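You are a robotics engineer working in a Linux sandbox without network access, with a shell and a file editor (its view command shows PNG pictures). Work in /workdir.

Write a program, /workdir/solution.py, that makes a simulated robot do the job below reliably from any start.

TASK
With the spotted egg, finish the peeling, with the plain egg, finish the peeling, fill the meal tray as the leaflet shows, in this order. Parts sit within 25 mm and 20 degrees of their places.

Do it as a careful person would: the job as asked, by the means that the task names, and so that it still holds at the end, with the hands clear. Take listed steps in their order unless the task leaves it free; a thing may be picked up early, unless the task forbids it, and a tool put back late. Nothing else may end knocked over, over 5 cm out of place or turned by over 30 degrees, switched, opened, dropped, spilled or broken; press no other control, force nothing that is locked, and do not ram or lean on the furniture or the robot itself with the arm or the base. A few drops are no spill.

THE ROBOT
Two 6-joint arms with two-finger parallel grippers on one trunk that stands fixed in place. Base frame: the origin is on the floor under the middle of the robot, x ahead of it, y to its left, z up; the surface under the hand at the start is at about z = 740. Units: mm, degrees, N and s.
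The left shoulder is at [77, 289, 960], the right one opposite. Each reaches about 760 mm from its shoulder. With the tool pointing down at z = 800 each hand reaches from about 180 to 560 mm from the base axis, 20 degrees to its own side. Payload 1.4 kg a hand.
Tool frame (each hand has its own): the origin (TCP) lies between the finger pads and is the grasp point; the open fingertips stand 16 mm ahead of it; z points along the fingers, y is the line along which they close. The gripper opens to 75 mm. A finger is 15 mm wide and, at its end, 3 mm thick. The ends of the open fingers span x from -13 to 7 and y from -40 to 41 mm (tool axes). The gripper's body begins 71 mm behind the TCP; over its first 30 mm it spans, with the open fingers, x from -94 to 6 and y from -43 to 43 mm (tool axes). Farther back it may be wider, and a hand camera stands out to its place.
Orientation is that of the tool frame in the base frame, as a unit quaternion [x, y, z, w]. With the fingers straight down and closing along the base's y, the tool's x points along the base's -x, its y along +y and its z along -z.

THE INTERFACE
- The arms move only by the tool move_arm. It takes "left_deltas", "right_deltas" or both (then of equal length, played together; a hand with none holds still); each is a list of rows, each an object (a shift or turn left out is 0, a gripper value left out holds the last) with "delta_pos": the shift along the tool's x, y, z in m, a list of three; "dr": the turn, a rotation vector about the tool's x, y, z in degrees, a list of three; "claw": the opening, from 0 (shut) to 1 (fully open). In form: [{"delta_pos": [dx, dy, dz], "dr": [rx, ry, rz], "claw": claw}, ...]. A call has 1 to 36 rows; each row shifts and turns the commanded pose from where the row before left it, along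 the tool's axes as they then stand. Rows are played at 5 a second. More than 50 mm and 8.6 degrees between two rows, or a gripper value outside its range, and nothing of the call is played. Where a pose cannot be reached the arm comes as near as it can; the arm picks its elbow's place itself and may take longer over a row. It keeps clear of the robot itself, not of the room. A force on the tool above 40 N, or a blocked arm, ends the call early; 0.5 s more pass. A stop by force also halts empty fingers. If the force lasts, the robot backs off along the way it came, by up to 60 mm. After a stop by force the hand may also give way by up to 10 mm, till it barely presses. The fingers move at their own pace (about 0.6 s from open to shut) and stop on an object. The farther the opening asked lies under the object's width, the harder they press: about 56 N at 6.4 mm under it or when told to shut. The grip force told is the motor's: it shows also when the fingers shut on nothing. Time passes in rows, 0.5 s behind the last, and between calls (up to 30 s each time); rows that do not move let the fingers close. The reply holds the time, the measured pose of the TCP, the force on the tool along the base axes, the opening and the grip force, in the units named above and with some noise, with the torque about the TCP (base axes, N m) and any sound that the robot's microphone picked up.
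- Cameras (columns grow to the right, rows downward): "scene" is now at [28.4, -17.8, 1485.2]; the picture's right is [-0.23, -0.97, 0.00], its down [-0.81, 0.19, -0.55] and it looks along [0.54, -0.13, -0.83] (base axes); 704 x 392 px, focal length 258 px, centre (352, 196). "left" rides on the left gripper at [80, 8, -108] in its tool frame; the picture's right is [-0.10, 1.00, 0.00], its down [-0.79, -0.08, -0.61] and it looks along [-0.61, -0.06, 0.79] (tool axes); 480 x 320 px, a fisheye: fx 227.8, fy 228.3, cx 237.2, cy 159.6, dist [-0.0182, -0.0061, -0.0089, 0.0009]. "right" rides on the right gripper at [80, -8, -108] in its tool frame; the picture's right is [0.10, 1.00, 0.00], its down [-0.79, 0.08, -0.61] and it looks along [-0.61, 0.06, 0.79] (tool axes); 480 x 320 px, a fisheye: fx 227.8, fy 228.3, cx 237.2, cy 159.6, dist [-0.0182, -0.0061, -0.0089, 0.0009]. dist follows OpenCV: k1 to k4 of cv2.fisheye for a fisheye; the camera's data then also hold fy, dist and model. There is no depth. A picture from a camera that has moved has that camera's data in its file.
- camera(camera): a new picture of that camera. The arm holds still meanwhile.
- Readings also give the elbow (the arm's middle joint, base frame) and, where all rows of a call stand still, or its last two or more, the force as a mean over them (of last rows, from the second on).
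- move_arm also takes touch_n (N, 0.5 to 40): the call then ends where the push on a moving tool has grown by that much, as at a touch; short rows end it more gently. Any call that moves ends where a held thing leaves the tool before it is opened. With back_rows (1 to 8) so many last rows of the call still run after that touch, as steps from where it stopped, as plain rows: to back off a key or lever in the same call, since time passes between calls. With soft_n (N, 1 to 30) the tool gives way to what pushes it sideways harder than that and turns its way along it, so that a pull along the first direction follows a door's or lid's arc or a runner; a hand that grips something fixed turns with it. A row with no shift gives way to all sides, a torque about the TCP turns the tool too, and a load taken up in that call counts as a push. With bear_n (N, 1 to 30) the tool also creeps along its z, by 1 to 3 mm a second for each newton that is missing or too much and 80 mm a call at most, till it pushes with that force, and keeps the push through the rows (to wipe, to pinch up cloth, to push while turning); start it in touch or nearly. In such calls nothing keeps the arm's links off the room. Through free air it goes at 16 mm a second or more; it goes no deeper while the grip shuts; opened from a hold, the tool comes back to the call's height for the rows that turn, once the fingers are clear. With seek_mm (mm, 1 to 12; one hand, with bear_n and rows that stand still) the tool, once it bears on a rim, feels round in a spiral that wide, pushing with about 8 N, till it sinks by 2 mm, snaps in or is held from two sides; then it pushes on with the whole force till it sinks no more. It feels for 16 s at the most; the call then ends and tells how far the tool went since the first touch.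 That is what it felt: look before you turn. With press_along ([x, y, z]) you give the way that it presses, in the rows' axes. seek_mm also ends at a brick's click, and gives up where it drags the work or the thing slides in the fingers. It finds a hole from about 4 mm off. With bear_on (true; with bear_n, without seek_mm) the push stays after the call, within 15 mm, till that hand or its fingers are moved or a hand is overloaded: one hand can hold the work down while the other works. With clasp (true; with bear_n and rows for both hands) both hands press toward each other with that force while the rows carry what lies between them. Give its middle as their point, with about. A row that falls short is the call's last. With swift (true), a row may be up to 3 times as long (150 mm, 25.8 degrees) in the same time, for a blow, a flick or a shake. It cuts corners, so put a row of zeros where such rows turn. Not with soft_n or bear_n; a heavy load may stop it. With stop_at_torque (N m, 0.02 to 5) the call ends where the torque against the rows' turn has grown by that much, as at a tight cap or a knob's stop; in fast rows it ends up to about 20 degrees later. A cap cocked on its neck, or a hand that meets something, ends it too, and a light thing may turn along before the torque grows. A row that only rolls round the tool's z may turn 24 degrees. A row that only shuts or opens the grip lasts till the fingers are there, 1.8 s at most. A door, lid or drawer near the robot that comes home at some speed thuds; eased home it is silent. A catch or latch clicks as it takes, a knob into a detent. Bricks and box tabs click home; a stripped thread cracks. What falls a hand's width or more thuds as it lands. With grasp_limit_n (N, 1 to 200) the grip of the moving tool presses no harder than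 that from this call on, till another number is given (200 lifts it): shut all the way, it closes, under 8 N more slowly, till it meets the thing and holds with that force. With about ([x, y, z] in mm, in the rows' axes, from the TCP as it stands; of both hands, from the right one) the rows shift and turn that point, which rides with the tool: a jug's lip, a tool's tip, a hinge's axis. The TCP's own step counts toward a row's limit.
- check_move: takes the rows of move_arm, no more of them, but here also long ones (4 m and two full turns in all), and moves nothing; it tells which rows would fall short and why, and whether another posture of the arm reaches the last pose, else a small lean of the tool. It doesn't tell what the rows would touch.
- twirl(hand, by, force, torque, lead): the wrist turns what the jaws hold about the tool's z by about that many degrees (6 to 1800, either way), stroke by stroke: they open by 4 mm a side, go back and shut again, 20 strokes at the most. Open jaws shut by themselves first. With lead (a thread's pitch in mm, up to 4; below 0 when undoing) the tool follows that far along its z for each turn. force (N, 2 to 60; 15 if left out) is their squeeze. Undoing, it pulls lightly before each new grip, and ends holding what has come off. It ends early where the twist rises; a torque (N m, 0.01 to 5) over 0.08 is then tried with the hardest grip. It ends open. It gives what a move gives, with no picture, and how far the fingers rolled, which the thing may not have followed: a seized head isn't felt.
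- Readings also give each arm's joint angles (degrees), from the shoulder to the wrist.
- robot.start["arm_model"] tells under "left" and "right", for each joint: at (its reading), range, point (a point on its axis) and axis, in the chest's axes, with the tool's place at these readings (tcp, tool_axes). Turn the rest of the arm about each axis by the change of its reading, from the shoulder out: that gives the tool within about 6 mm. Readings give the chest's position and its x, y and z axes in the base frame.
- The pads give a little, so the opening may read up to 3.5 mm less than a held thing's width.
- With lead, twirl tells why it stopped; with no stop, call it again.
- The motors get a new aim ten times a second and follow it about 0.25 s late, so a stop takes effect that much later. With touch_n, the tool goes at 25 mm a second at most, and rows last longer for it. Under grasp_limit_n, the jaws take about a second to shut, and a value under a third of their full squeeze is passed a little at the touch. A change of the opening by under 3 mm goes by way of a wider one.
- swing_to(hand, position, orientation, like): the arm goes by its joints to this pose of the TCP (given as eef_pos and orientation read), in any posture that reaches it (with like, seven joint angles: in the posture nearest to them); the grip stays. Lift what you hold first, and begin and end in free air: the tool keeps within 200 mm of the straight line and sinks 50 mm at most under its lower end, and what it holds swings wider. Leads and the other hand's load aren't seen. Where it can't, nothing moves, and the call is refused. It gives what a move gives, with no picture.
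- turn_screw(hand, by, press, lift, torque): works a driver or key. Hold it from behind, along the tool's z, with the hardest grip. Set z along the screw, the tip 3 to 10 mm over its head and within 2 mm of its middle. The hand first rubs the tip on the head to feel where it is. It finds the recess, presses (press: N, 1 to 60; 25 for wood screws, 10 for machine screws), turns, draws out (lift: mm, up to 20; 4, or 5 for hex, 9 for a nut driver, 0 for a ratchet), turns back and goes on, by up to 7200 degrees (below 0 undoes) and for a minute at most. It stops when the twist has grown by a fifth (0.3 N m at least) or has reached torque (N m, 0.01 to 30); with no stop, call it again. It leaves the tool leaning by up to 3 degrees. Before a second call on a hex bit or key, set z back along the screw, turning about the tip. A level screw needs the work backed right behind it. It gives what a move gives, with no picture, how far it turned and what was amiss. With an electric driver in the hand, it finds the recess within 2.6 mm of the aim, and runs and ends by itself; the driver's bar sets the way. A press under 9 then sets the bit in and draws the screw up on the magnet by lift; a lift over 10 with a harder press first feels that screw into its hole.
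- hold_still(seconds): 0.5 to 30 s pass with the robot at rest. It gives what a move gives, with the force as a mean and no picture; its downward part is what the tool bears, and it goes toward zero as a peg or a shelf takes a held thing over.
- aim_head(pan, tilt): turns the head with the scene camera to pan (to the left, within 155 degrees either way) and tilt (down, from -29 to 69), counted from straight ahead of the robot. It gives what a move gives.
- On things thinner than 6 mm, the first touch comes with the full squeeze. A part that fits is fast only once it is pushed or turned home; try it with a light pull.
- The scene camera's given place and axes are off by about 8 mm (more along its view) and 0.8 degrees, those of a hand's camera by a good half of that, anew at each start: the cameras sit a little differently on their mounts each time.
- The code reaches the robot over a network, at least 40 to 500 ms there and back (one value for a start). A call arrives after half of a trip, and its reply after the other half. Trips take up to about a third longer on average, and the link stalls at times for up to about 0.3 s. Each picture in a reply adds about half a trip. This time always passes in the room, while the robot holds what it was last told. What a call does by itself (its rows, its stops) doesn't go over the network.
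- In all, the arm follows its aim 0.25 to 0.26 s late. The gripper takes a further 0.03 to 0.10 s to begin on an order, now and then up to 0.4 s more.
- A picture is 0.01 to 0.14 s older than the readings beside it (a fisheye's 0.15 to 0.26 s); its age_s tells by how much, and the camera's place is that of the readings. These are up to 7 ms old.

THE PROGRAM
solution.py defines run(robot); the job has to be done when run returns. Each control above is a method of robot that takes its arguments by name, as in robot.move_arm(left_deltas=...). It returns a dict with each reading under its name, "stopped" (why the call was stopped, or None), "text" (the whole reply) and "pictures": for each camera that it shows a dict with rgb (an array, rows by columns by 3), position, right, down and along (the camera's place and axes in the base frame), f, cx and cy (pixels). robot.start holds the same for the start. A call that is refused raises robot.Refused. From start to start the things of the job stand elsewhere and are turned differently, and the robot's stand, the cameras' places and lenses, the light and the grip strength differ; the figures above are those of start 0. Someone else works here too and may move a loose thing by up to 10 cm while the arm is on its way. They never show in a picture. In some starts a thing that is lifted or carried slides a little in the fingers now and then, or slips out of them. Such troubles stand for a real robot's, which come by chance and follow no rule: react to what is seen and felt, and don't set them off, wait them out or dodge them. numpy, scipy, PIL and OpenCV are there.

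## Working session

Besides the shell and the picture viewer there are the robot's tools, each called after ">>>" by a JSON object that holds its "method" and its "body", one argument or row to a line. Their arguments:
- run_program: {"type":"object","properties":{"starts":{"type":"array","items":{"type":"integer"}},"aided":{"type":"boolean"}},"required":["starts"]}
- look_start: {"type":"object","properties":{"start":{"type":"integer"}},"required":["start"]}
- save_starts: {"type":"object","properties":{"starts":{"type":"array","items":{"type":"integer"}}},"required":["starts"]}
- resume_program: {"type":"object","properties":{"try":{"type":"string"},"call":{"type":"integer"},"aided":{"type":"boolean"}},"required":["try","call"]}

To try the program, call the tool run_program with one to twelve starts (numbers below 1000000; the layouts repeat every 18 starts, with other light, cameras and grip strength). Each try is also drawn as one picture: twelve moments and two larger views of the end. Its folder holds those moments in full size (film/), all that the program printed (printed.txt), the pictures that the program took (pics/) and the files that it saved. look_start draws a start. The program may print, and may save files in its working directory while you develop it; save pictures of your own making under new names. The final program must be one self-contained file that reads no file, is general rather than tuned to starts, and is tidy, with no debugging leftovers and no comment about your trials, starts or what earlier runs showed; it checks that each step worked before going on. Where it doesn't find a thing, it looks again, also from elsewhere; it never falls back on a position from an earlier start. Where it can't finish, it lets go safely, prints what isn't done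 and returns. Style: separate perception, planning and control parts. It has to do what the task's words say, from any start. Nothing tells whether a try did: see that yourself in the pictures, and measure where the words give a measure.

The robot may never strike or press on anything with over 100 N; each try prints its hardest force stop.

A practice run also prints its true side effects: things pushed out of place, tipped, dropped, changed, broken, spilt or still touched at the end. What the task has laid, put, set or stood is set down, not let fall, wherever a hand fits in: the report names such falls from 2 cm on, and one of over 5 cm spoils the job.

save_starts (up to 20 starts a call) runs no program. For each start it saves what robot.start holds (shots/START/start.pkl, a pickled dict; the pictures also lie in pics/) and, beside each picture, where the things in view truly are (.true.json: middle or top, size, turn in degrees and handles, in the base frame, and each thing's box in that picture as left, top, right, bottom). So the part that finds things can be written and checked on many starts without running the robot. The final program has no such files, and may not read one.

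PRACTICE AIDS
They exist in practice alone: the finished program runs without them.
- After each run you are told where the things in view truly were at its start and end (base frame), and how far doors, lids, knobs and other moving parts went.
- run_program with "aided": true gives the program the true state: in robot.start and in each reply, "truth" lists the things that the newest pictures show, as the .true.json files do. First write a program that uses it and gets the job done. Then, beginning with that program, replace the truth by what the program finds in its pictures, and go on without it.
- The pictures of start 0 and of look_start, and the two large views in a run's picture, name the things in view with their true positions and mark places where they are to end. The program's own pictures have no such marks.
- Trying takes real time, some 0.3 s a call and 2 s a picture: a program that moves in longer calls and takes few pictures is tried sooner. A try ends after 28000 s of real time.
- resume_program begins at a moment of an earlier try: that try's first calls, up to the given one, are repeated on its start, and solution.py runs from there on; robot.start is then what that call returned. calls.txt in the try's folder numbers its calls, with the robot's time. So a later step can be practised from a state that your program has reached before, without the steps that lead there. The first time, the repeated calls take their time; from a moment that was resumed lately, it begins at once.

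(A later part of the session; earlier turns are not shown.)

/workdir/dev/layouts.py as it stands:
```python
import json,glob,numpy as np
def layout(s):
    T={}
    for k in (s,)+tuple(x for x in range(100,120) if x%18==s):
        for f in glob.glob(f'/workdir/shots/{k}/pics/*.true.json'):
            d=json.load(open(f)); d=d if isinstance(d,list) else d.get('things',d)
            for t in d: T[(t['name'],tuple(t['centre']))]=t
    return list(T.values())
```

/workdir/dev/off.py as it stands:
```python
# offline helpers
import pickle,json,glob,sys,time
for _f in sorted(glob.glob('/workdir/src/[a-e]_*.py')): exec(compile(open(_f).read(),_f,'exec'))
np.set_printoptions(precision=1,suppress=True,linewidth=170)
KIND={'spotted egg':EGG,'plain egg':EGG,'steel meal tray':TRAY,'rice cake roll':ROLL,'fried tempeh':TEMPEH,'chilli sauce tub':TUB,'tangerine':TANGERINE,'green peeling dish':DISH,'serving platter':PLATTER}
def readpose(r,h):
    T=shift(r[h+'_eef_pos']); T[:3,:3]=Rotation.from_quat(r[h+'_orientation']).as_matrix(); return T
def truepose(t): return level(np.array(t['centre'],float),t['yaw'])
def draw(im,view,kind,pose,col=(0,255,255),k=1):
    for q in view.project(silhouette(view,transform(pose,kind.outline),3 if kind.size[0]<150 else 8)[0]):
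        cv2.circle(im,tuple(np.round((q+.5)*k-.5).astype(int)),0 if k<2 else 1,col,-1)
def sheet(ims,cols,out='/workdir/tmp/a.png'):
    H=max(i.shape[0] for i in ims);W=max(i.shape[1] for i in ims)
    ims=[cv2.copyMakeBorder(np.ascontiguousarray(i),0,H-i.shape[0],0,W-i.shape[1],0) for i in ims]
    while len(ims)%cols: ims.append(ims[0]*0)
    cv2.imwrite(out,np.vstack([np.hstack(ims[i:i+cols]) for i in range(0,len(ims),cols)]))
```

```bash
cd /workdir && cat src/e_job.py; cat dev/trace.py dev/drawonly.py dev/peelonly.py
```

```text
# ======================================================================
# The job
# ======================================================================

HEAD_AIMS = ((-5, 56), (-25, 50), (15, 50), (-5, 66))
LAST_LOOK = 28.0        # height above a grasp from which the hand aims for the last time
CARRY_HEIGHT = 44.0
RUB_FORCE, EGG_FORCE, FIRM_FORCE, SCOUR_FORCE, TUG_FORCE = 2, 8, 15, 20, 30
SCOUR_DEPTHS = (19, 25)  # how far the command lies below the floor for a first and a second try
DRAW_DEPTH = 12
SHELL_AREA = 450.0      # the least that shows of a loose piece, in mm²
SHELL_THICKNESS = 1.7   # what a piece adds to the opening once it is loose under a pad


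class Job:
    def __init__(self, robot):
        self.robot = robot
        self.table = Table()
        self.arms = [Arm(robot, hand) for hand in SIDE]
        self.held = None        # the thing in a hand
        self.hold = None        # its pose in the tool's frame
        self.peeled = []

    # ------------------------------------------------------------ moving about

    def travel(self, arm, goal, opening=FULL_OPENING):
        """Take an arm over the things to a pose, with the other arm out of the way."""
        for other in self.arms:
            if other is not arm:
                self.park(other)
        self.fly(arm, goal, opening)

    def fly(self, arm, goal, opening=FULL_OPENING):
        if self.held is None:
            arm.trim = np.zeros(6)
            arm.follow(plan_path(self.table, arm, goal, opening), opening)
        else:
            arm.trim = np.r_[3 * Z, 0, 0, 0]
            arm.follow(plan_path(self.table, arm, goal, arm.opening, self.held))
            self.track(arm)

    def park(self, arm):
        if norm(at(arm.pose) - at(parking(arm.hand))) > 30:
            self.fly(arm, parking(arm.hand))

    def track(self, arm):
        """Let the held thing's pose follow the hand."""
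        if self.held is not None:
            self.held.pose = arm.pose @ self.hold

    # ------------------------------------------------------------ looking

    def survey(self, wanted):
        """Look over the table with the scene camera, from several aims if need be; returns what is still missing."""
        for arm in self.arms:
            self.park(arm)
        missing = list(wanted)
        for pan, tilt in HEAD_AIMS:
            self.robot.aim_head(pan=pan, tilt=tilt)
            picture = self.robot.camera(camera='scene')['pictures']['scene']
            shown = survey(View(picture, camera_pose(picture)), self.table)
            missing = [thing for thing in missing if thing not in shown]
            if not missing:
                break
        return missing

    def look(self, arm, *wanted):
        """Look with a hand's camera, and correct the arm and the things near it; returns the view and what it shows."""
        view, tool = arm.look(), arm.pose
        if self.held is not None:
            self.track(arm)
            pose = fit_held(view, self.held, tool)
            if pose is not None:
                self.held.pose, self.hold = pose, inverse(tool) @ pose
            hide_food(view, self.held)
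        shown, error = inspect(view, self.table, tool, (4, 2) if arm.calibrated else (8, 3), wanted, self.held)
        arm.correct(error)
        arm.calibrated |= any(thing.kind in HOLLOWS for thing in shown)
        self.track(arm)
        return view.moved(arm.pose @ inverse(tool)), shown

    def overlook(self, vessel, *wanted):
        """Look at a vessel and at foods in it from above."""
        move = min(filter(None, (viewpoint(arm, vessel) for arm in self.arms)), key=lambda move: move.cost, default=None)
        if move is None:
            raise Setback(f'the {vessel.name} is out of reach')
        self.travel(move.arm, move.place)
        view, shown = self.look(move.arm, vessel, *wanted)
        if vessel not in shown:
            raise Lost(vessel)
        return view, shown

    # ------------------------------------------------------------ gripping

    def reach_for(self, thing, move, plan):
        """Bring the open fingers round a thing. `plan(arm, bound)` renews the move after each look."""
        arm = move.arm
        for _ in range(5):
            self.travel(arm, raised(move.grasp.tool))
            if thing not in self.look(arm, thing)[1]:
                raise Lost(thing)
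            move = plan(arm, np.inf)
            if move is None:
                raise Setback(f'no way to grip the {thing.name}')
            if is_close(arm.pose, raised(move.grasp.tool)):
                break
        grasp, before = move.grasp, thing.pose
        arm.come_over(grasp.tool, LAST_LOOK, grasp.width + 2 * grasp.gap)
        if thing not in self.look(arm, thing)[1] or norm(at(thing.pose) - at(before)) > 12:
            raise Setback(f'the {thing.name} has moved')
        grasp.tool = shift(at(thing.pose) - at(before)) @ grasp.tool
        return move

    def take(self, thing, move, plan, force):
        move = self.reach_for(thing, move, plan)
        arm, grasp = move.arm, move.grasp
        arm.come_down(grasp.tool)
        arm.settle(grasp.tool, 2.0)
        arm.grip(force)
        if not -9 < arm.opening - grasp.width < 7:
            raise Setback(f'the fingers did not close on the {thing.name}')
        self.held, self.hold = thing, inverse(arm.pose) @ thing.pose
        self.hold[1, 3] = 0 if thing.kind.period in (0, 360) else self.hold[1, 3]
        arm.rise(CARRY_HEIGHT, 10)
        self.track(arm)
        return move

    def placing(self, arm, places_for):
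        """The tool's pose for the best of the places that the held thing can be brought to."""
        grasp = Grasps(arm.pose[None], np.array([arm.opening + 1]), np.array([RELEASE_GAP]), np.zeros(1))
        move = best_place(self.table, arm, self.held, grasp, places_for(arm, True))
        if move is None:
            raise Setback(f'no room to set the {self.held.name} down')
        return move.place

    def carry(self, arm, place, places_for, vessel=None):
        """Carry the held thing over a place, renewing that after each look; returns the place."""
        wanted = [vessel] if vessel else []
        for _ in range(5):
            self.travel(arm, raised(place, CARRY_HEIGHT))
            if vessel not in self.look(arm, *wanted)[1] and vessel:
                raise Lost(vessel)
            place = self.placing(arm, places_for)
            if is_close(arm.pose, raised(place, CARRY_HEIGHT)):
                break
        return place

    def lay_down(self, arm, place, places_for, vessel=None):
        """Set the held thing down at the best of the places, and see where it has come to rest."""
        thing = self.held
        place = self.carry(arm, place, places_for, vessel)
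        arm.come_over(place, LAST_LOOK)
        arm.come_down(raised(place, -2))
        self.let_go(arm, release_opening(self.table, thing, arm.pose, arm.opening + 1.5))
        if thing not in self.look(arm, thing)[1]:
            raise Lost(thing)

    def let_go(self, arm, opening):
        self.track(arm)
        if self.held is not None:
            note_pose(self.table, self.held, self.held.pose)
            self.held = None
        arm.set_fingers(opening)
        arm.rise(HOVER + 10)
        arm.set_fingers(FULL_OPENING, 2)

    def pick_up(self, thing, grasps_of, places_for, force):
        """Take a thing with a grasp that suits one of the places; returns the move, or None if no arm has one."""
        def plan(arm, bound):
            return plan_move(self.table, arm, thing, grasps_of(thing), places_for(arm, False), bound)

        move = cheapest(self.arms, plan)
        return move and self.take(thing, move, plan, force)

    def transfer(self, thing, places_for, vessel=None, firm=True):
        """Move a thing to one of the places that `places_for(arm, fine)` gives; False if no arm can."""
        force = EGG_FORCE if thing.kind is EGG else FIRM_FORCE if firm else TUG_FORCE
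        move = self.pick_up(thing, lambda thing: grasps_for(thing, firm), places_for, force)
        if move:
            self.lay_down(move.arm, move.place, places_for, vessel)
        return move is not None

    def draw_nearer(self, thing):
        """Draw a thing that is too far to grip a little nearer, with the fingers laid on top of it; False if no arm can."""
        move = cheapest(self.arms, lambda arm, bound: plan_draw(self.table, arm, thing, bound))
        if move is None:
            return False
        arm = move.arm
        for _ in range(4):
            self.travel(arm, shift(HOVER * Z) @ move.grasp.tool, 0.0)
            if thing not in self.look(arm, thing)[1]:
                raise Lost(thing)
            move = plan_draw(self.table, arm, thing)
            if move is None:
                raise Setback(f'no way to reach the {thing.name}')
            if is_close(arm.pose, shift(HOVER * Z) @ move.grasp.tool):
                break
        above = shift(12 * Z) @ move.grasp.tool
        arm.take_up_slack()
        arm.go(above, 12)
        arm.settle(above, 2.0)
        arm.draw(move.grasp.tool, move.place, DRAW_DEPTH)
        if thing not in self.look(arm, thing)[1]:
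            raise Lost(thing)
        return True

    def recover(self, setback):
        """After a setback: set down what is held, lift the hands clear, and find what was lost."""
        for arm in self.arms:
            if at(arm.pose)[2] > TABLE_Z + 200:
                continue
            if self.held is not None and arm.opening > 15:
                self.track(arm)
                self.set_aside(arm)
            else:
                self.let_go(arm, min(FULL_OPENING, arm.opening + 10) if self.held is None else FULL_OPENING)
        if isinstance(setback, Lost):
            self.survey([setback.thing])

    def set_aside(self, arm):
        """Set the held thing down at the nearest free place."""
        places = spare_places(self.table, self.held)
        self.lay_down(arm, self.placing(arm, lambda arm, fine: places), lambda arm, fine: places)

    def persist(self, step, done, tries):
        """Repeat a step until it is done, with a recovery after each setback."""
        setback = None
        for _ in range(tries):
            try:
                if setback is not None:
                    self.recover(setback)
                    setback = None
                if done():
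                    return True
                step()
            except Setback as new:
                print('Setback:', new)
                setback = new
        return setback is None and done()

    # ------------------------------------------------------------ peeling

    def scour_egg(self, egg, piece, work):
        """Take an egg up and rub a piece of its shell off on the floor of the dish, until that is seen to lie there."""
        table = self.table

        def scouring(arm, fine):
            return scouring_places(table, arm, egg, piece)

        def resting(arm, fine):
            return resting_places(table, arm, egg)

        move = self.pick_up(egg, side_grasps, scouring, SCOUR_FORCE)
        if move is None:
            return self.turn_egg(egg)
        arm = move.arm
        spot = self.carry(arm, move.place, scouring, table.dish) @ self.hold
        hover, before = arm.pose, litter_at(table, at(spot)[None], 36)

        def came_off():
            return litter_at(table, at(spot)[None], 36) > before + SHELL_AREA

        for depth in SCOUR_DEPTHS:
            place = spot @ inverse(self.hold)
            arm.come_over(place, LAST_LOOK)
            arm.scour(place, depth, SCOUR_SWAY + 5)
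            work[piece] -= 0.3 if piece == UNDERSIDE else 0.2
            arm.go(hover, 12)
            self.look(arm)
            if came_off():
                work[piece] = 0
                break
        self.lay_down(arm, self.placing(arm, resting), resting, table.dish)
        if came_off():
            work[piece] = 0

    def turn_egg(self, egg):
        if not self.transfer(egg, lambda arm, fine: resting_places(self.table, arm, egg), self.table.dish):
            raise Setback(f'no way to grip the {egg.name}')

    def rub_flanks(self, egg, work):
        """Slide the lightly shut fingers down an egg's flanks, until both pieces are felt to come loose and part them."""
        def plan(arm, bound):
            return plan_rub(self.table, arm, egg, bound)

        move = cheapest(self.arms, plan)
        if move is None:
            return self.turn_egg(egg)
        move = self.reach_for(egg, move, plan)
        arm, top = move.arm, raised(move.grasp.tool, RUB_TO - RUB_FROM - 1)
        arm.come_down(top)
        for _ in range(3):
            arm.settle(top, 2.0)
            arm.grip(RUB_FORCE)
            if not -6 < arm.opening - move.grasp.width < 7:
                raise Setback(f'the fingers did not close on the {egg.name}')
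            parted = arm.opening + 1.6 * SHELL_THICKNESS
            work[FLANKS] -= arm.stroke_down(RUB_TO - RUB_FROM, lambda: arm.opening > parted) / 25
            if arm.opening > parted:
                work[FLANKS] = 0
            if work[FLANKS] <= 0:
                break
            arm.set_fingers(arm.opening + 8)
            arm.go(top, 8)
        self.let_go(arm, release_opening(self.table, egg, arm.pose, arm.opening + 1.5))
        if egg not in self.look(arm, egg)[1]:
            raise Lost(egg)

    def peel(self, egg):
        """Take the shell off an egg. A piece is done with once it was seen or felt to come loose,
        or has been rubbed several times as far as a piece needs."""
        work = dict.fromkeys((UNDERSIDE, CAP, FLANKS), 1.0)

        def step():
            piece = next(piece for piece in work if work[piece] > 0)
            if piece == FLANKS:
                self.rub_flanks(egg, work)
            else:
                self.scour_egg(egg, piece, work)

        if self.persist(step, lambda: max(work.values()) <= 0, 14):
            self.peeled.append(egg)

    # ------------------------------------------------------------ filling the tray

    def serve_step(self, food):
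        """Take a food to its place or, where no arm can, to a spot from which one can."""
        table = self.table
        if self.transfer(food, lambda arm, fine: places_near(table, food, meal_place(table, food), arm.hand, fine), table.tray):
            return
        relay = relay_places(table, self.arms, food, meal_place(table, food))
        if relay is not None and self.transfer(food, lambda arm, fine: relay):
            return
        nearer = {arm: nearer_places(table, arm, food) for arm in self.arms}
        if not any(self.transfer(food, lambda arm, fine: nearer[arm], firm=firm) for firm in (True, False)):
            raise Lost(food)

    def serve(self, food):
        self.persist(lambda: self.serve_step(food), lambda: is_served(self.table, food, 12, 20), 8)

    def work(self):
        table = self.table
        self.survey([table.dish, table.tray, table.platter, *table.foods])
        self.overlook(table.dish, *table.eggs)
        for egg in table.eggs:
            self.peel(egg)
        view, _ = self.overlook(table.tray)
        table.tray.pose = tray_direction(view, table.tray.pose)
        for food in table.foods:
            self.serve(food)
        self.overlook(table.tray)
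        for arm in self.arms:
            self.park(arm)
        for food in table.foods:
            if not is_served(table, food, 30, 45):
                print(f'Not done: the {food.name} is not in its place.')


def run(robot):
    Job(robot).work()


# ---- development trace
import time as _time, pickle as _pickle, traceback as _tb
np.set_printoptions(precision=1, suppress=True, linewidth=200)
_LOG = open('trace.txt', 'w', buffering=1); _LOOKS = []; _S = {'t': 0, 'truth': None, 'pics': 0, 'calls': 0}
_KIND = {'spotted egg':EGG,'plain egg':EGG,'steel meal tray':TRAY,'rice cake roll':ROLL,'fried tempeh':TEMPEH,'chilli sauce tub':TUB,'tangerine':TANGERINE,'green peeling dish':DISH,'serving platter':PLATTER}
def _log(*a): print('%3d t%.0f' % (_S['calls'], _S['t']), *a, file=_LOG)
def _ang(h, T):
    z, x, y = Rotation.from_matrix((T @ turn(Y, 180))[:3, :3]).as_euler('ZXY', degrees=True)
    return '%s%s(r%d c%d l%d t%d)' % (h[0], np.round(at(T)).astype(int).tolist(), norm((at(T) - arm_base(h))[:2]), wrap(z - azimuth(h, at(T))), -y, x)
class _Robot:
    def __init__(s, r): s.r = r; s.start = r.start; s.Refused = r.Refused
    def __getattr__(s, n):
        def call(**k):
            _S['calls'] += 1
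            r = getattr(s.r, n)(**k); _S['t'] = r.get('t', _S['t'])
            if n == 'camera': _S['truth'] = r.get('truth'); _S['pics'] += 1; _S['picture'] = r['pictures'][k['camera']]
            x = [l for l in r['text'].split('\n') if not l.startswith(('t:', 'left_', 'right_', 'chest', 'head pan', 'left joints', 'right joints', 'stops so far'))]
            if x and n == 'move_arm': _log('   >>', x)
            return r
        return call
def _wrap(cls, name, after):
    f = getattr(cls, name) if cls else globals()[name]
    def g(*a, **k):
        t = _time.process_time(); r = f(*a, **k); after(r, _time.process_time() - t, *a, **k); return r
    setattr(cls, name, g) if cls else globals().__setitem__(name, g)
def _err(th):
    c = [t for t in _S['truth'] or [] if _KIND.get(t['name']) is th.kind and (th.kind is not EGG or t['name'] == th.name)]
    if not c: return '%s%s' % (th.name[:4], np.round(at(th.pose)[:2]).astype(int).tolist())
    t = min(c, key=lambda t: norm(np.subtract(t['centre'], at(th.pose))))
    return '%s(%.0f,%.0f,%.0f;%.0f)' % (th.name[:4], *(at(th.pose) - t['centre']), wrap(yaw_of(th.pose) - t['yaw'], th.kind.period) if th.kind.period else 0) + ('~%.0f' % (np.degrees(np.arccos(np.clip(th.pose[2, :3] @ [0, -.375, .927], -1, 1))) - t['tilt']) if th.kind is EGG else '')
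_look0 = Job.look
def _look(s, arm, *wanted):
    before = {t.name: t.pose for t in s.table.things}; bias = arm.bias; hold = s.hold; t = _time.process_time(); cal = arm.calibrated
    view, shown = _look0(s, arm, *wanted)
    _LOOKS.append(dict(picture={k: v for k, v in _S['picture'].items() if k != 'rgb'}, jpg=cv2.imencode('.png', view.rgb[..., ::-1])[1], hand=arm.hand, reading=arm.reading, opening=arm.opening, bias0=bias, bias=arm.bias, cam=view.pose,
        before=before, after={t.name: t.pose for t in s.table.things}, shown=[t.name for t in shown], wanted=[t.name for t in wanted], held=s.held and s.held.name, hold0=hold, hold=s.hold, truth=_S['truth'], leaflet=s.table.leaflet, calibrated=cal, tint=view.tint, litter=s.table.litter.astype(np.uint8)))
    _log('look#%d' % (len(_LOOKS) - 1), _ang(arm.hand, arm.pose), 'bias', arm.bias[2:5], *map(_err, shown), *['MISSING ' + w.name for w in wanted if w not in shown],
         *(['held', _err(s.held), 'same' if s.hold is hold else step_between(hold, s.hold)] if s.held else []), 'cpu%.1f' % (_time.process_time() - t))
    return view, shown
Job.look = _look
_wrap(None, 'cheapest', lambda r, t, *a: _log('plan cpu%.1f' % t, r and '%.1f %s -> %s gap%.0f' % (r.cost, _ang(r.arm.hand, r.grasp.tool), _ang(r.arm.hand, r.place), r.grasp.gap)))
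_wrap(None, 'survey', lambda r, t, v, tb: _log('survey cpu%.1f' % t, *map(_err, r), 'leaflet', tb.leaflet is not None and np.r_[at(tb.leaflet)[:2], yaw_of(tb.leaflet)]))
_wrap(None, 'litter_at', lambda r, t, tb, p, rad: rad == 36 and _log('area', r))
_wrap(Arm, 'grip', lambda r, t, s, f: _log('grip', f, _ang(s.hand, s.pose), 'opening', s.opening, 'force', s.reply[s.hand + '_grasp_force']))
_wrap(Arm, 'stroke_down', lambda r, t, s, *a: _log('pressed %.1f' % r, _ang(s.hand, s.pose), 'opening', s.opening))
_sc0 = Arm.scour
def _sc(s, p, *a):
    go = s.go; got = []
    def g(*a): go(*a); d = at(s.pose) - at(p); y = unit(p[:3, 1] * [1, 1, 0]); got.append('%.0f/%.0f/%.0f(%.1f)' % (dot(d, y), dot(d, np.cross(Z, y)), d[2], s.opening))
    s.go = g
    try: _sc0(s, p, *a)
    finally: del s.go; _log('scoured', _ang(s.hand, s.pose), *got)
Arm.scour = _sc
_wrap(Arm, 'come_down', lambda r, t, s, g: _log('down', _ang(s.hand, s.pose), 'miss', step_between(g, s.pose)))
for _n in ('rub_flanks', 'scour_egg'): _wrap(Job, _n, lambda r, t, s, e, *w: _log('RUB', e.name, np.array(list(w[-1].values())), 'up', e.pose[2, :3] * 10))
_wrap(Job, 'let_go', lambda r, t, s, a, o: _log('let go %.1f' % o))
_wrap(Job, 'serve', lambda r, t, s, f: _log('SERVED', f.name, step_between(meal_place(s.table, f), levelled(f.pose))[[0, 1, 5]]))
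_rec0 = Job.recover
def _rec(s, e): _log('SETBACK', e); return _rec0(s, e)
Job.recover = _rec
_run0 = run
def run(robot):
    try: _run0(_Robot(robot))
    except Exception: _log(_tb.format_exc()); print(_tb.format_exc()[-500:])
    finally: _log('end pics', _S['pics'], 'cpu %.0f' % _time.process_time()); _pickle.dump(_LOOKS, open('looks.pkl', 'wb'))
def _work(self):
    table = self.table
    self.survey([table.dish, table.tray, table.platter, *table.foods])
    for f in table.foods[2:]:
        if f.pose is not None and min(norm((at(f.pose)-arm_base(h))[:2]) for h in SIDE)>670:
            for _ in range(3):
                p = f.pose
                try: ok = self.draw_nearer(f)
                except Setback as e: _log('SETBACK', e); self.recover(e); continue
                _log('DRAWN', ok, f.name, step_between(p, f.pose)[[0, 1, 5]], [(t['centre'], t['yaw'], t['tilt']) for t in _S['truth'] or [] if _KIND.get(t['name']) is f.kind])
                if not ok: break
    for arm in self.arms: self.park(arm)
Job.work = _work
_dr0 = Arm.draw
def _dr(s, p, *a):
    go = s.go; got = []
    def g(*a): go(*a); got.append((step_between(p, s.pose)[:3], np.array(s.reply[s.hand + '_ft_force'])))
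    s.go = g
    try: _dr0(s, p, *a)
    finally: del s.go; _log('drew', _ang(s.hand, p), *got)
Arm.draw = _dr
def _work(self):
    table = self.table
    self.survey([table.dish, table.tray, table.platter, *table.foods])
    self.overlook(table.dish, *table.eggs)
    for egg in table.eggs:
        self.peel(egg)
        self.overlook(table.dish, *table.eggs); _log('PEELED')
Job.work = _work
```

```bash
cd /workdir && for s in 8 13 14 17; do echo "== $s"; cut -c1-420 runs/021_start$s/trace.txt; done
```

```text
== 8
  4 t8 survey cpu3.4 dish(10,5,0;0) tray(8,2,0;0) plat(10,-1,0;-0) firs(13,-2,-0;0) seco(17,-3,-0;1) tub(11,-1,0;0) spot(12,7,0;45)~-4 plai(12,5,0;17)~-4 temp(9,1,0;0) tang(10,0,0;0) leaflet [777.6  21.9  -5.9]
  4 t8 plan cpu0.4 1.6 r[805, -281, 784](r745 c-101 l0 t63) -> r[769, -282, 784](r709 c-101 l0 t63) gap0
  7 t19 look#0 r[806, -281, 838](r746 c-101 l0 t64) bias [-6.3  0.   0. ] seco(3,3,-0;-3) cpu0.1
 12 t28 drew r[803, -290, 783](r743 c-99 l0 t64) (array([-0.6, -0.2,  1.2]), array([-1. ,  0.5,  1.8])) (array([-33.3,  -0.5,   0.9]), array([1.1, 0.3, 0.9])) (array([-34.9,  -0.3,  48.2]), array([ 1.7,  0. , -1.2]))
 14 t29 look#1 r[768, -290, 830](r708 c-100 l-1 t66) bias [-6.9  0.   0. ] seco(3,-1,-0;-3) cpu0.3
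 14 t29 DRAWN True second roll [-47.3   2.7  -3.8] [([764.0, -292.0, 758.0], 115.0, 0), ([602.0, -275.0, 762.0], -90.0, 0)]
 14 t29 plan cpu0.4 1.4 r[772, -293, 784](r712 c-89 l0 t52) -> r[736, -293, 784](r676 c-89 l0 t52) gap0
 17 t32 look#2 r[773, -291, 843](r713 c-90 l0 t52) bias [-5.6  0.   0. ] seco(4,0,-0;-3) cpu0.1
 18 t36    >> ["right hand out of reach, approached as far as the arm can: row 14 (row 14: the arm can't take that pose from this posture; short by 6.0 mm and 3.0 degrees)"]
 18 t36 SETBACK the right arm stopped: out of reach
 18 t36 SETBACK the right arm stopped: out of reach
 21 t41 let go 10.1
 21 t41 plan cpu0.4 1.3 r[773, -292, 784](r713 c90 l0 t-52) -> r[737, -292, 784](r677 c90 l0 t-52) gap0
 24 t49 look#3 r[772, -292, 850](r712 c89 l0 t-52) bias [-2.7  0.   0. ] seco(0,4,-0;-2) cpu0.1
 25 t53    >> ["right hand out of reach, approached as far as the arm can: row 15 (row 15: the arm can't take that pose from this posture; short by 10.0 mm and 6.0 degrees)"]
 25 t53 SETBACK the right arm stopped: out of reach
 25 t53 SETBACK the right arm stopped: out of reach
 28 t58 let go 10.1
 29 t62 end pics 5 cpu 8
== 13
  4 t7 survey cpu3.3 dish(-17,-6,0;1) tray(-16,-1,0;0) plat(-14,4,0;0) firs(-15,5,-0;0) seco(-19,5,-0;3) tub(-20,-0,0;0) spot(-14,-3,0;45)~-4 plai(-16,-3,0;19)~-4 temp(-14,4,0;1) tang(-13,3,0;0) leaflet [752.9   6.4   3.4]
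  4 t7 plan cpu0.5 0.3 r[785, -302, 785](r725 c90 l0 t-60) -> r[749, -302, 785](r689 c90 l0 t-60) gap0
  7 t19 look#0 r[785, -304, 839](r724 c88 l0 t-60) bias [-3.1  0.   0. ] seco(9,3,-0;-3) cpu0.4
  8 t24    >> ["right hand out of reach, approached as far as the arm can: row 14 (row 14: the arm can't take that pose from this posture; short by 7.0 mm and 3.0 degrees)"]
  8 t24 SETBACK the right arm stopped: out of reach
  8 t24 SETBACK the right arm stopped: out of reach
 11 t30 let go 10.2
 11 t30 plan cpu0.3 1.0 r[802, -294, 784](r742 c-100 l0 t63) -> r[766, -294, 784](r706 c-100 l0 t63) gap0
 14 t39 look#1 r[808, -292, 865](r747 c-101 l0 t65) bias [3. 0. 0.] seco(7,3,-0;-0) cpu0.1
 17 t42 look#2 r[804, -291, 857](r744 c-92 l-1 t65) bias [3.3 0.  0. ] seco(6,-0,-0;-1) cpu0.1
 20 t45 look#3 r[803, -293, 854](r743 c-91 l-1 t65) bias [2.9 0.  0. ] seco(6,-1,-0;-1) cpu0.1
 26 t58 drew r[799, -297, 784](r738 c-90 l0 t64) (array([ 1.8, -0.2,  7.9]), array([-4.5,  0.3,  2.4])) (array([-30.7,  -0.5,   8.2]), array([1.5, 0.2, 2.4])) (array([-32.3,  -1.6,  57.4]), array([2.7, 0.1, 0.8]))
 28 t58 look#4 r[766, -299, 840](r706 c-91 l0 t66) bias [2.3 0.  0. ] seco(6,-1,-0;-1) cpu0.3
 28 t58 DRAWN True second roll [-34.9  -4.4   1.9] [([768.0, -307.0, 758.0], 138.0, 0), ([538.0, -335.0, 762.0], 149.0, 0)]
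 28 t58 plan cpu0.4 0.1 r[779, -308, 786](r719 c-89 l0 t56) -> r[743, -308, 786](r683 c-89 l0 t56) gap0
 31 t62 look#5 r[784, -303, 858](r723 c-91 l0 t57) bias [3.1 0.  0. ] seco(5,0,-0;-1) cpu0.1
 32 t67    >> ["right hand out of reach, approached as far as the arm can: row 14 (row 14: the arm can't take that pose from this posture; short by 6.0 mm and 3.0 degrees)"]
 32 t67 SETBACK the right arm stopped: out of reach
 32 t67 SETBACK the right arm stopped: out of reach
 35 t73 let go 10.0
 35 t73 plan cpu0.5 0.0 l[687, 33, 781](r681 c90 l0 t-52) -> l[654, 47, 781](r645 c90 l0 t-52) gap0
 39 t85 look#6 l[687, 34, 840](r681 c89 l0 t-51) bias [1.3 0.  0. ] tub(-8,-6,0;0) cpu0.1
 40 t91    >> ['left hand out of reach, approached as far as the arm can: row 21 (row 21: joint 4 at its end (1 is at the shoulder); short by 1.0 mm and 7.0 degrees)']
 40 t91 SETBACK the left arm stopped: out of reach
 40 t91 SETBACK the left arm stopped: out of reach
 42 t95    >> ['left hand out of reach, approached as far as the arm can: row 6 (row 6: joint 4 at its end (1 is at the shoulder); short by 11.0 mm and 0.0 degrees)']
 42 t95 Traceback (most recent call last):
  File "solution.py", line 2174, in _work
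    try: ok = self.draw_nearer(f)
              ~~~~~~~~~~~~~~~~^^^
  File "solution.py", line 1927, in draw_nearer
    self.travel(arm, shift(HOVER * Z) @ move.grasp.tool, 0.0)
    ~~~~~~~~~~~^^^^^^^^^^^^^^^^^^^^^^^^^^^^^^^^^^^^^^^^^^^^^^
  File "solution.py", line 1768, in travel
    self.fly(arm, goal, opening)
    ~~~~~~~~^^^^^^^^^^^^^^^^^^^^
  File "solution.py", line 1773, in fly
    arm.follow(plan_path(self.table, arm, goal, opening), opening)
    ~~~~~~~~~~^^^^^^^^^^^^^^^^^^^^^^^^^^^^^^^^^^^^^^^^^^^^^^^^^^^^
  File "solution.py", line 1631, in follow
    self._play(self._within_reach(nudged(nudged(path, -self.bias), self.trim)), opening)
    ~~~~~~~~~~^^^^^^^^^^^^^^^^^^^^^^^^^^^^^^^^^^^^^^^^^^^^^^^^^^^^^^^^^^^^^^^^^^^^^^^^^^
  File "solution.py", line 1627, in _play
    raise Setback(f"the {self.hand} arm stopped: {reply['stopped'] or 'out of reach'}")
<run_path>.Setback: the left arm stopped: out of reach

During handling of the above exception, another exception occurred:

Traceback (most recent call last):
  File "solution.py", line 2162, in run
    try: _run0(_Robot(robot))
         ~~~~~^^^^^^^^^^^^^^^
  File "solution.py", line 2097, in run
    Job(robot).work()
    ~~~~~~~~~~~~~~~^^
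  File "solution.py", line 2175, in _work
    except Setback as e: _log('SETBACK', e); self.recover(e); continue
                                             ~~~~~~~~~~~~^^^
  File "solution.py", line 2158, in _rec
    def _rec(s, e): _log('SETBACK', e); return _rec0(s, e)
                                               ~~~~~^^^^^^
  File "solution.py", line 1953, in recover
    self.let_go(arm, min(FULL_OPENING, arm.opening + 10) if self.held is None else FULL_OPENING)
    ~~~~~~~~~~~^^^^^^^^^^^^^^^^^^^^^^^^^^^^^^^^^^^^^^^^^^^^^^^^^^^^^^^^^^^^^^^^^^^^^^^^^^^^^^^^^
  File "solution.py", line 2123, in g
    t = _time.process_time(); r = f(*a, **k); after(r, _time.process_time() - t, *a, **k); return r
                                  ~^^^^^^^^^
  File "solution.py", line 1901, in let_go
    arm.rise(HOVER + 10)
    ~~~~~~~~^^^^^^^^^^^^
  File "solution.py", line 1669, in rise
    self.go(raised(self.pose, height), pace)
    ~~~~~~~^^^^^^^^^^^^^^^^^^^^^^^^^^^^^^^^^
  File "solution.py", line 1639, in go
    self.follow(straight(self.aim, goal, pace), opening)
    ~~~~~~~~~~~^^^^^^^^^^^^^^^^^^^^^^^^^^^^^^^^^^^^^^^^^
  File "solution.py", line 1631, in follow
    self._play(self._within_reach(nudged(nudged(path, -self.bias), self.trim)), opening)
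    ~~~~~~~~~~^^^^^^^^^^^^^^^^^^^^^^^^^^^^^^^^^^^^^^^^^^^^^^^^^^^^^^^^^^^^^^^^^^^^^^^^^^
  File "solution.py", line 1627, in _play
    raise Setback(f"the {self.hand} arm stopped: {reply['stopped'] or 'out of reach'}")
<run_path>.Setback: the left arm stopped: out of reach

 42 t95 end pics 8 cpu 10
== 14
  4 t8 survey cpu3.8 dish[540, 185] tray(1,3,0;0) plat(2,5,0;0) firs(3,4,-0;-0) seco(3,5,-0;-3) tub(4,1,0;0) spot(-3,-79,0;20)~-4 plai(8,87,0;-8)~-4 temp(4,2,0;0) tang(3,3,0;0) leaflet [684.7  36.4  -8. ]
  4 t8 plan cpu0.4 1.0 r[799, -375, 784](r742 c-99 l0 t63) -> r[763, -372, 784](r706 c-99 l0 t63) gap0
  7 t19 look#0 r[800, -376, 850](r744 c-99 l0 t64) bias [4.8 0.  0. ] seco(5,-7,-0;-1) cpu0.4
  8 t24    >> ['right hand out of reach, approached as far as the arm can: row 16 (row 16: the arm is stretched; short by 11.0 mm and 6.0 degrees)']
  8 t24 SETBACK the right arm stopped: out of reach
  8 t24 SETBACK the right arm stopped: out of reach
 11 t29 let go 10.0
 11 t29 plan cpu0.3 1.3 r[801, -386, 785](r746 c100 l0 t-64) -> r[765, -383, 785](r710 c100 l0 t-64) gap0
 15 t39 look#1 r[801, -385, 837](r745 c99 l0 t-64) bias [-3.6  0.   0. ] seco(5,-4,-0;1) cpu0.1
 19 t48 drew r[802, -384, 785](r746 c100 l0 t-63) (array([1.1, 0.5, 3.4]), array([ 2.6, -0.7,  0. ])) (array([-31.9,   3.3,   3.1]), array([1.4, 0.3, 1.9])) (array([-33.2,   3.2,  46.3]), array([ 0. , -0.5,  0.2]))
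 21 t49 look#2 r[769, -380, 830](r713 c103 l-2 t-66) bias [-4.4  0.   0. ] seco(12,1,-0;1) cpu0.1
 21 t49 DRAWN True second roll [-8.3  8.3  0.4] [([791.0, -374.0, 758.0], -161.0, 0), ([602.0, -375.0, 762.0], -90.0, 0)]
 21 t49 plan cpu0.4 0.8 r[793, -379, 785](r736 c-89 l0 t63) -> r[757, -375, 785](r700 c-89 l0 t63) gap0
 22 t54    >> ["right hand out of reach, approached as far as the arm can: row 19 (row 19: the arm can't take that pose from this posture; short by 6.0 mm and 7.0 degrees)"]
 22 t54 SETBACK the right arm stopped: out of reach
 22 t54 SETBACK the right arm stopped: out of reach
 25 t59 let go 10.1
 26 t63 end pics 4 cpu 8
== 17
  4 t7 survey cpu3.6 dish(-7,-11,0;0) tray(-9,-8,0;-0) plat(-10,-6,0;-0) firs(-7,-6,-0;-3) seco(-7,-10,-0;-1) tub(-6,-5,0;0) spot(-10,-91,0;43)~-4 plai(2,74,0;20)~-4 temp(-8,-7,0;-0) tang(-8,-6,0;0) leaflet [747.1   6.4   0. ]
  4 t7 plan cpu0.8 0.0 r[706, -49, 784](r692 c-90 l0 t52) -> r[672, -62, 784](r656 c-90 l0 t52) gap0
  7 t19 look#0 r[706, -50, 858](r692 c-89 l0 t51) bias [18.5  0.   0. ] seco(3,-5,-0;3) cpu0.1
  8 t24    >> ["right hand out of reach, approached as far as the arm can: row 18 (row 18: the arm can't take that pose from this posture; short by 5.0 mm and 7.0 degrees)"]
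  8 t24 SETBACK the right arm stopped: out of reach
  8 t24 SETBACK the right arm stopped: out of reach
 11 t29 let go 10.2
 11 t29 plan cpu0.6 0.0 r[716, -44, 784](r704 c90 l0 t-52) -> r[682, -57, 784](r668 c90 l0 t-52) gap0
 14 t37 look#1 r[720, -40, 853](r709 c90 l0 t-53) bias [17.  0.  0.] seco(11,0,-0;2) cpu0.1
 15 t41    >> ["right hand out of reach, approached as far as the arm can: row 16 (row 16: the arm can't take that pose from this posture; short by 9.0 mm and 7.0 degrees)"]
 15 t41 SETBACK the right arm stopped: out of reach
 15 t41 SETBACK the right arm stopped: out of reach
 18 t46 let go 10.0
 18 t46 plan cpu0.5 0.0 r[724, -39, 784](r713 c-89 l0 t52) -> r[690, -52, 784](r677 c-89 l0 t52) gap0
 21 t54 look#2 r[719, -44, 840](r706 c-89 l0 t50) bias [17.2 -0.   0. ] seco(6,-4,-0;3) cpu0.1
 25 t62 drew r[719, -43, 784](r707 c-90 l0 t52) (array([ 1.1,  0.9, -0.8]), array([-2.9, -1. ,  2.3])) (array([-28.7, -10. ,  -0.4]), array([ 3.9,  1.5, -0.4])) (array([-28.3, -10.8,  46.9]), array([ 3.7,  1.1, -0.5]))
 27 t63 look#3 r[690, -53, 831](r676 c-90 l0 t55) bias [17.7 -0.   0. ] seco(3,-6,-0;5) cpu0.3
 27 t63 DRAWN True second roll [-36.8 -13.9   2.8] [([514.0, -480.0, 758.0], -177.0, 0), ([679.0, -49.0, 758.0], 81.0, 0)]
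 28 t70 end pics 5 cpu 9
```

```bash
cd /workdir && grep -h "left the tool\|SETBACK" runs/0{0,1,2}*/trace.txt 2>/dev/null | sed 's/^ *[0-9]* t[0-9]* *//' | cut -c1-150 | sort | uniq -c | sort -rn | head -30; cat dev/plan.py; cat dev/ed.py; ls dev; grep -l tool_pose dev/*.py
```

```text
     16 SETBACK the right arm stopped: out of reach
     14 SETBACK the tangerine is not where it was expected
     11 SETBACK the spotted egg is not where it was expected
      7 SETBACK the second roll is not where it was expected
      7 SETBACK the second roll has moved
      5 SETBACK the plain egg is not where it was expected
      5 >> ['stopped in row 2 (left hand): the held thing left the tool; the commanded pose is now the measured one']
      3 SETBACK the left arm stopped: stopped in row 2 (left hand): the held thing left the tool; the commanded pose is now the measured one
      3 SETBACK no way to grip the spotted egg
      3 SETBACK no way to grip the plain egg
      2 SETBACK the left arm stopped: stopped in row 1 (left hand): the held thing left the tool; the commanded pose is now the measured one
      2 SETBACK the left arm stopped: out of reach
      2 SETBACK no room to set the spotted egg down
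      2 >> ['stopped in row 1 (left hand): the held thing left the tool; the commanded pose is now the measured one']
      1 SETBACK the plain egg has moved
      1 SETBACK the left arm stopped: stopped in row 4 (left hand): the force on the tool passed its limit at 40 N (the readings are from after the stop); the
      1 SETBACK the first roll is not where it was expected
      1 >> ['stopped in row 3 (left hand): the held thing left the tool; the commanded pose is now the measured one']
      1     except Setback as e: _log('SETBACK', e); self.recover(e); continue
      1     def _rec(s, e): _log('SETBACK', e); return _rec0(s, e)
exec(open('/workdir/dev/off.py').read()); exec(open('/workdir/dev/layouts.py').read())
class FakeArm:
    def __init__(s,h): s.hand=h; s.pose=level([260,470*SIDE[h],980],0)@tool_attitude(90+35*SIDE[h])
    def reach_margin(s,T): return reach_margin(s.hand,T)
ARMS=[FakeArm('left'),FakeArm('right')]
def table_of(s):
    tb=Table(); L=layout(s); used=[]
    for th in [tb.dish,tb.tray,tb.platter]+tb.foods:
        if th.kind is EGG:
            th.pose=level(at(tb.dish.pose)+([0,40,10] if 'spot' in th.name else [-5,-42,10]),-16 if 'spot' in th.name else 9)@turn(X,-22); continue
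        t=next(t for t in L if KIND.get(t['name']) is th.kind and all(norm(np.subtract(t['centre'],u))>10 for u in used)); used.append(t['centre'])
        th.pose=truepose(t)
    tb.leaflet=find_leaflet(View(*(lambda p:(p,camera_pose(p)))(pickle.load(open(f'/workdir/shots/{s}/start.pkl','rb'))['pictures']['scene'])))
    if s in(4,14): tb.leaflet=level([780,50,740.],0)
    return tb
def ang(h,T):
    z,x,y=Rotation.from_matrix((T@turn(Y,180))[:3,:3]).as_euler('ZXY',degrees=True)
    return '(r%d c%d l%d t%d)'%(norm((at(T)-arm_base(h))[:2]),wrap(z-azimuth(h,at(T))),-y,x)
A,B,C,D,E=['/workdir/src/'+n for n in ('a_geometry.py','b_perception.py','c_planning.py','d_control.py','e_job.py')]
def sub(f,a,b,n=1):
    s=open(f).read(); assert s.count(a)>=1,(f,a); open(f,'w').write(s.replace(a,b,n))
def between(f,a,b,new):
    s=open(f).read(); i=s.index(a); j=s.index(b,i+1) if b else len(s); open(f,'w').write(s[:i]+new+s[j:])
boxpose.py
cal.py
crops.py
dish.py
drawonly.py
drawplan.py
e1.py
e2.py
e3.py
e4.py
e5.py
e6.py
e7.py
e8.py
ed.py
kin.py
layouts.py
lib0.py
looks.py
mont.py
off.py
peelonly.py
peelplan.py
per0.py
plan.py
replay.py
shots.py
trace.py
x1.py
```

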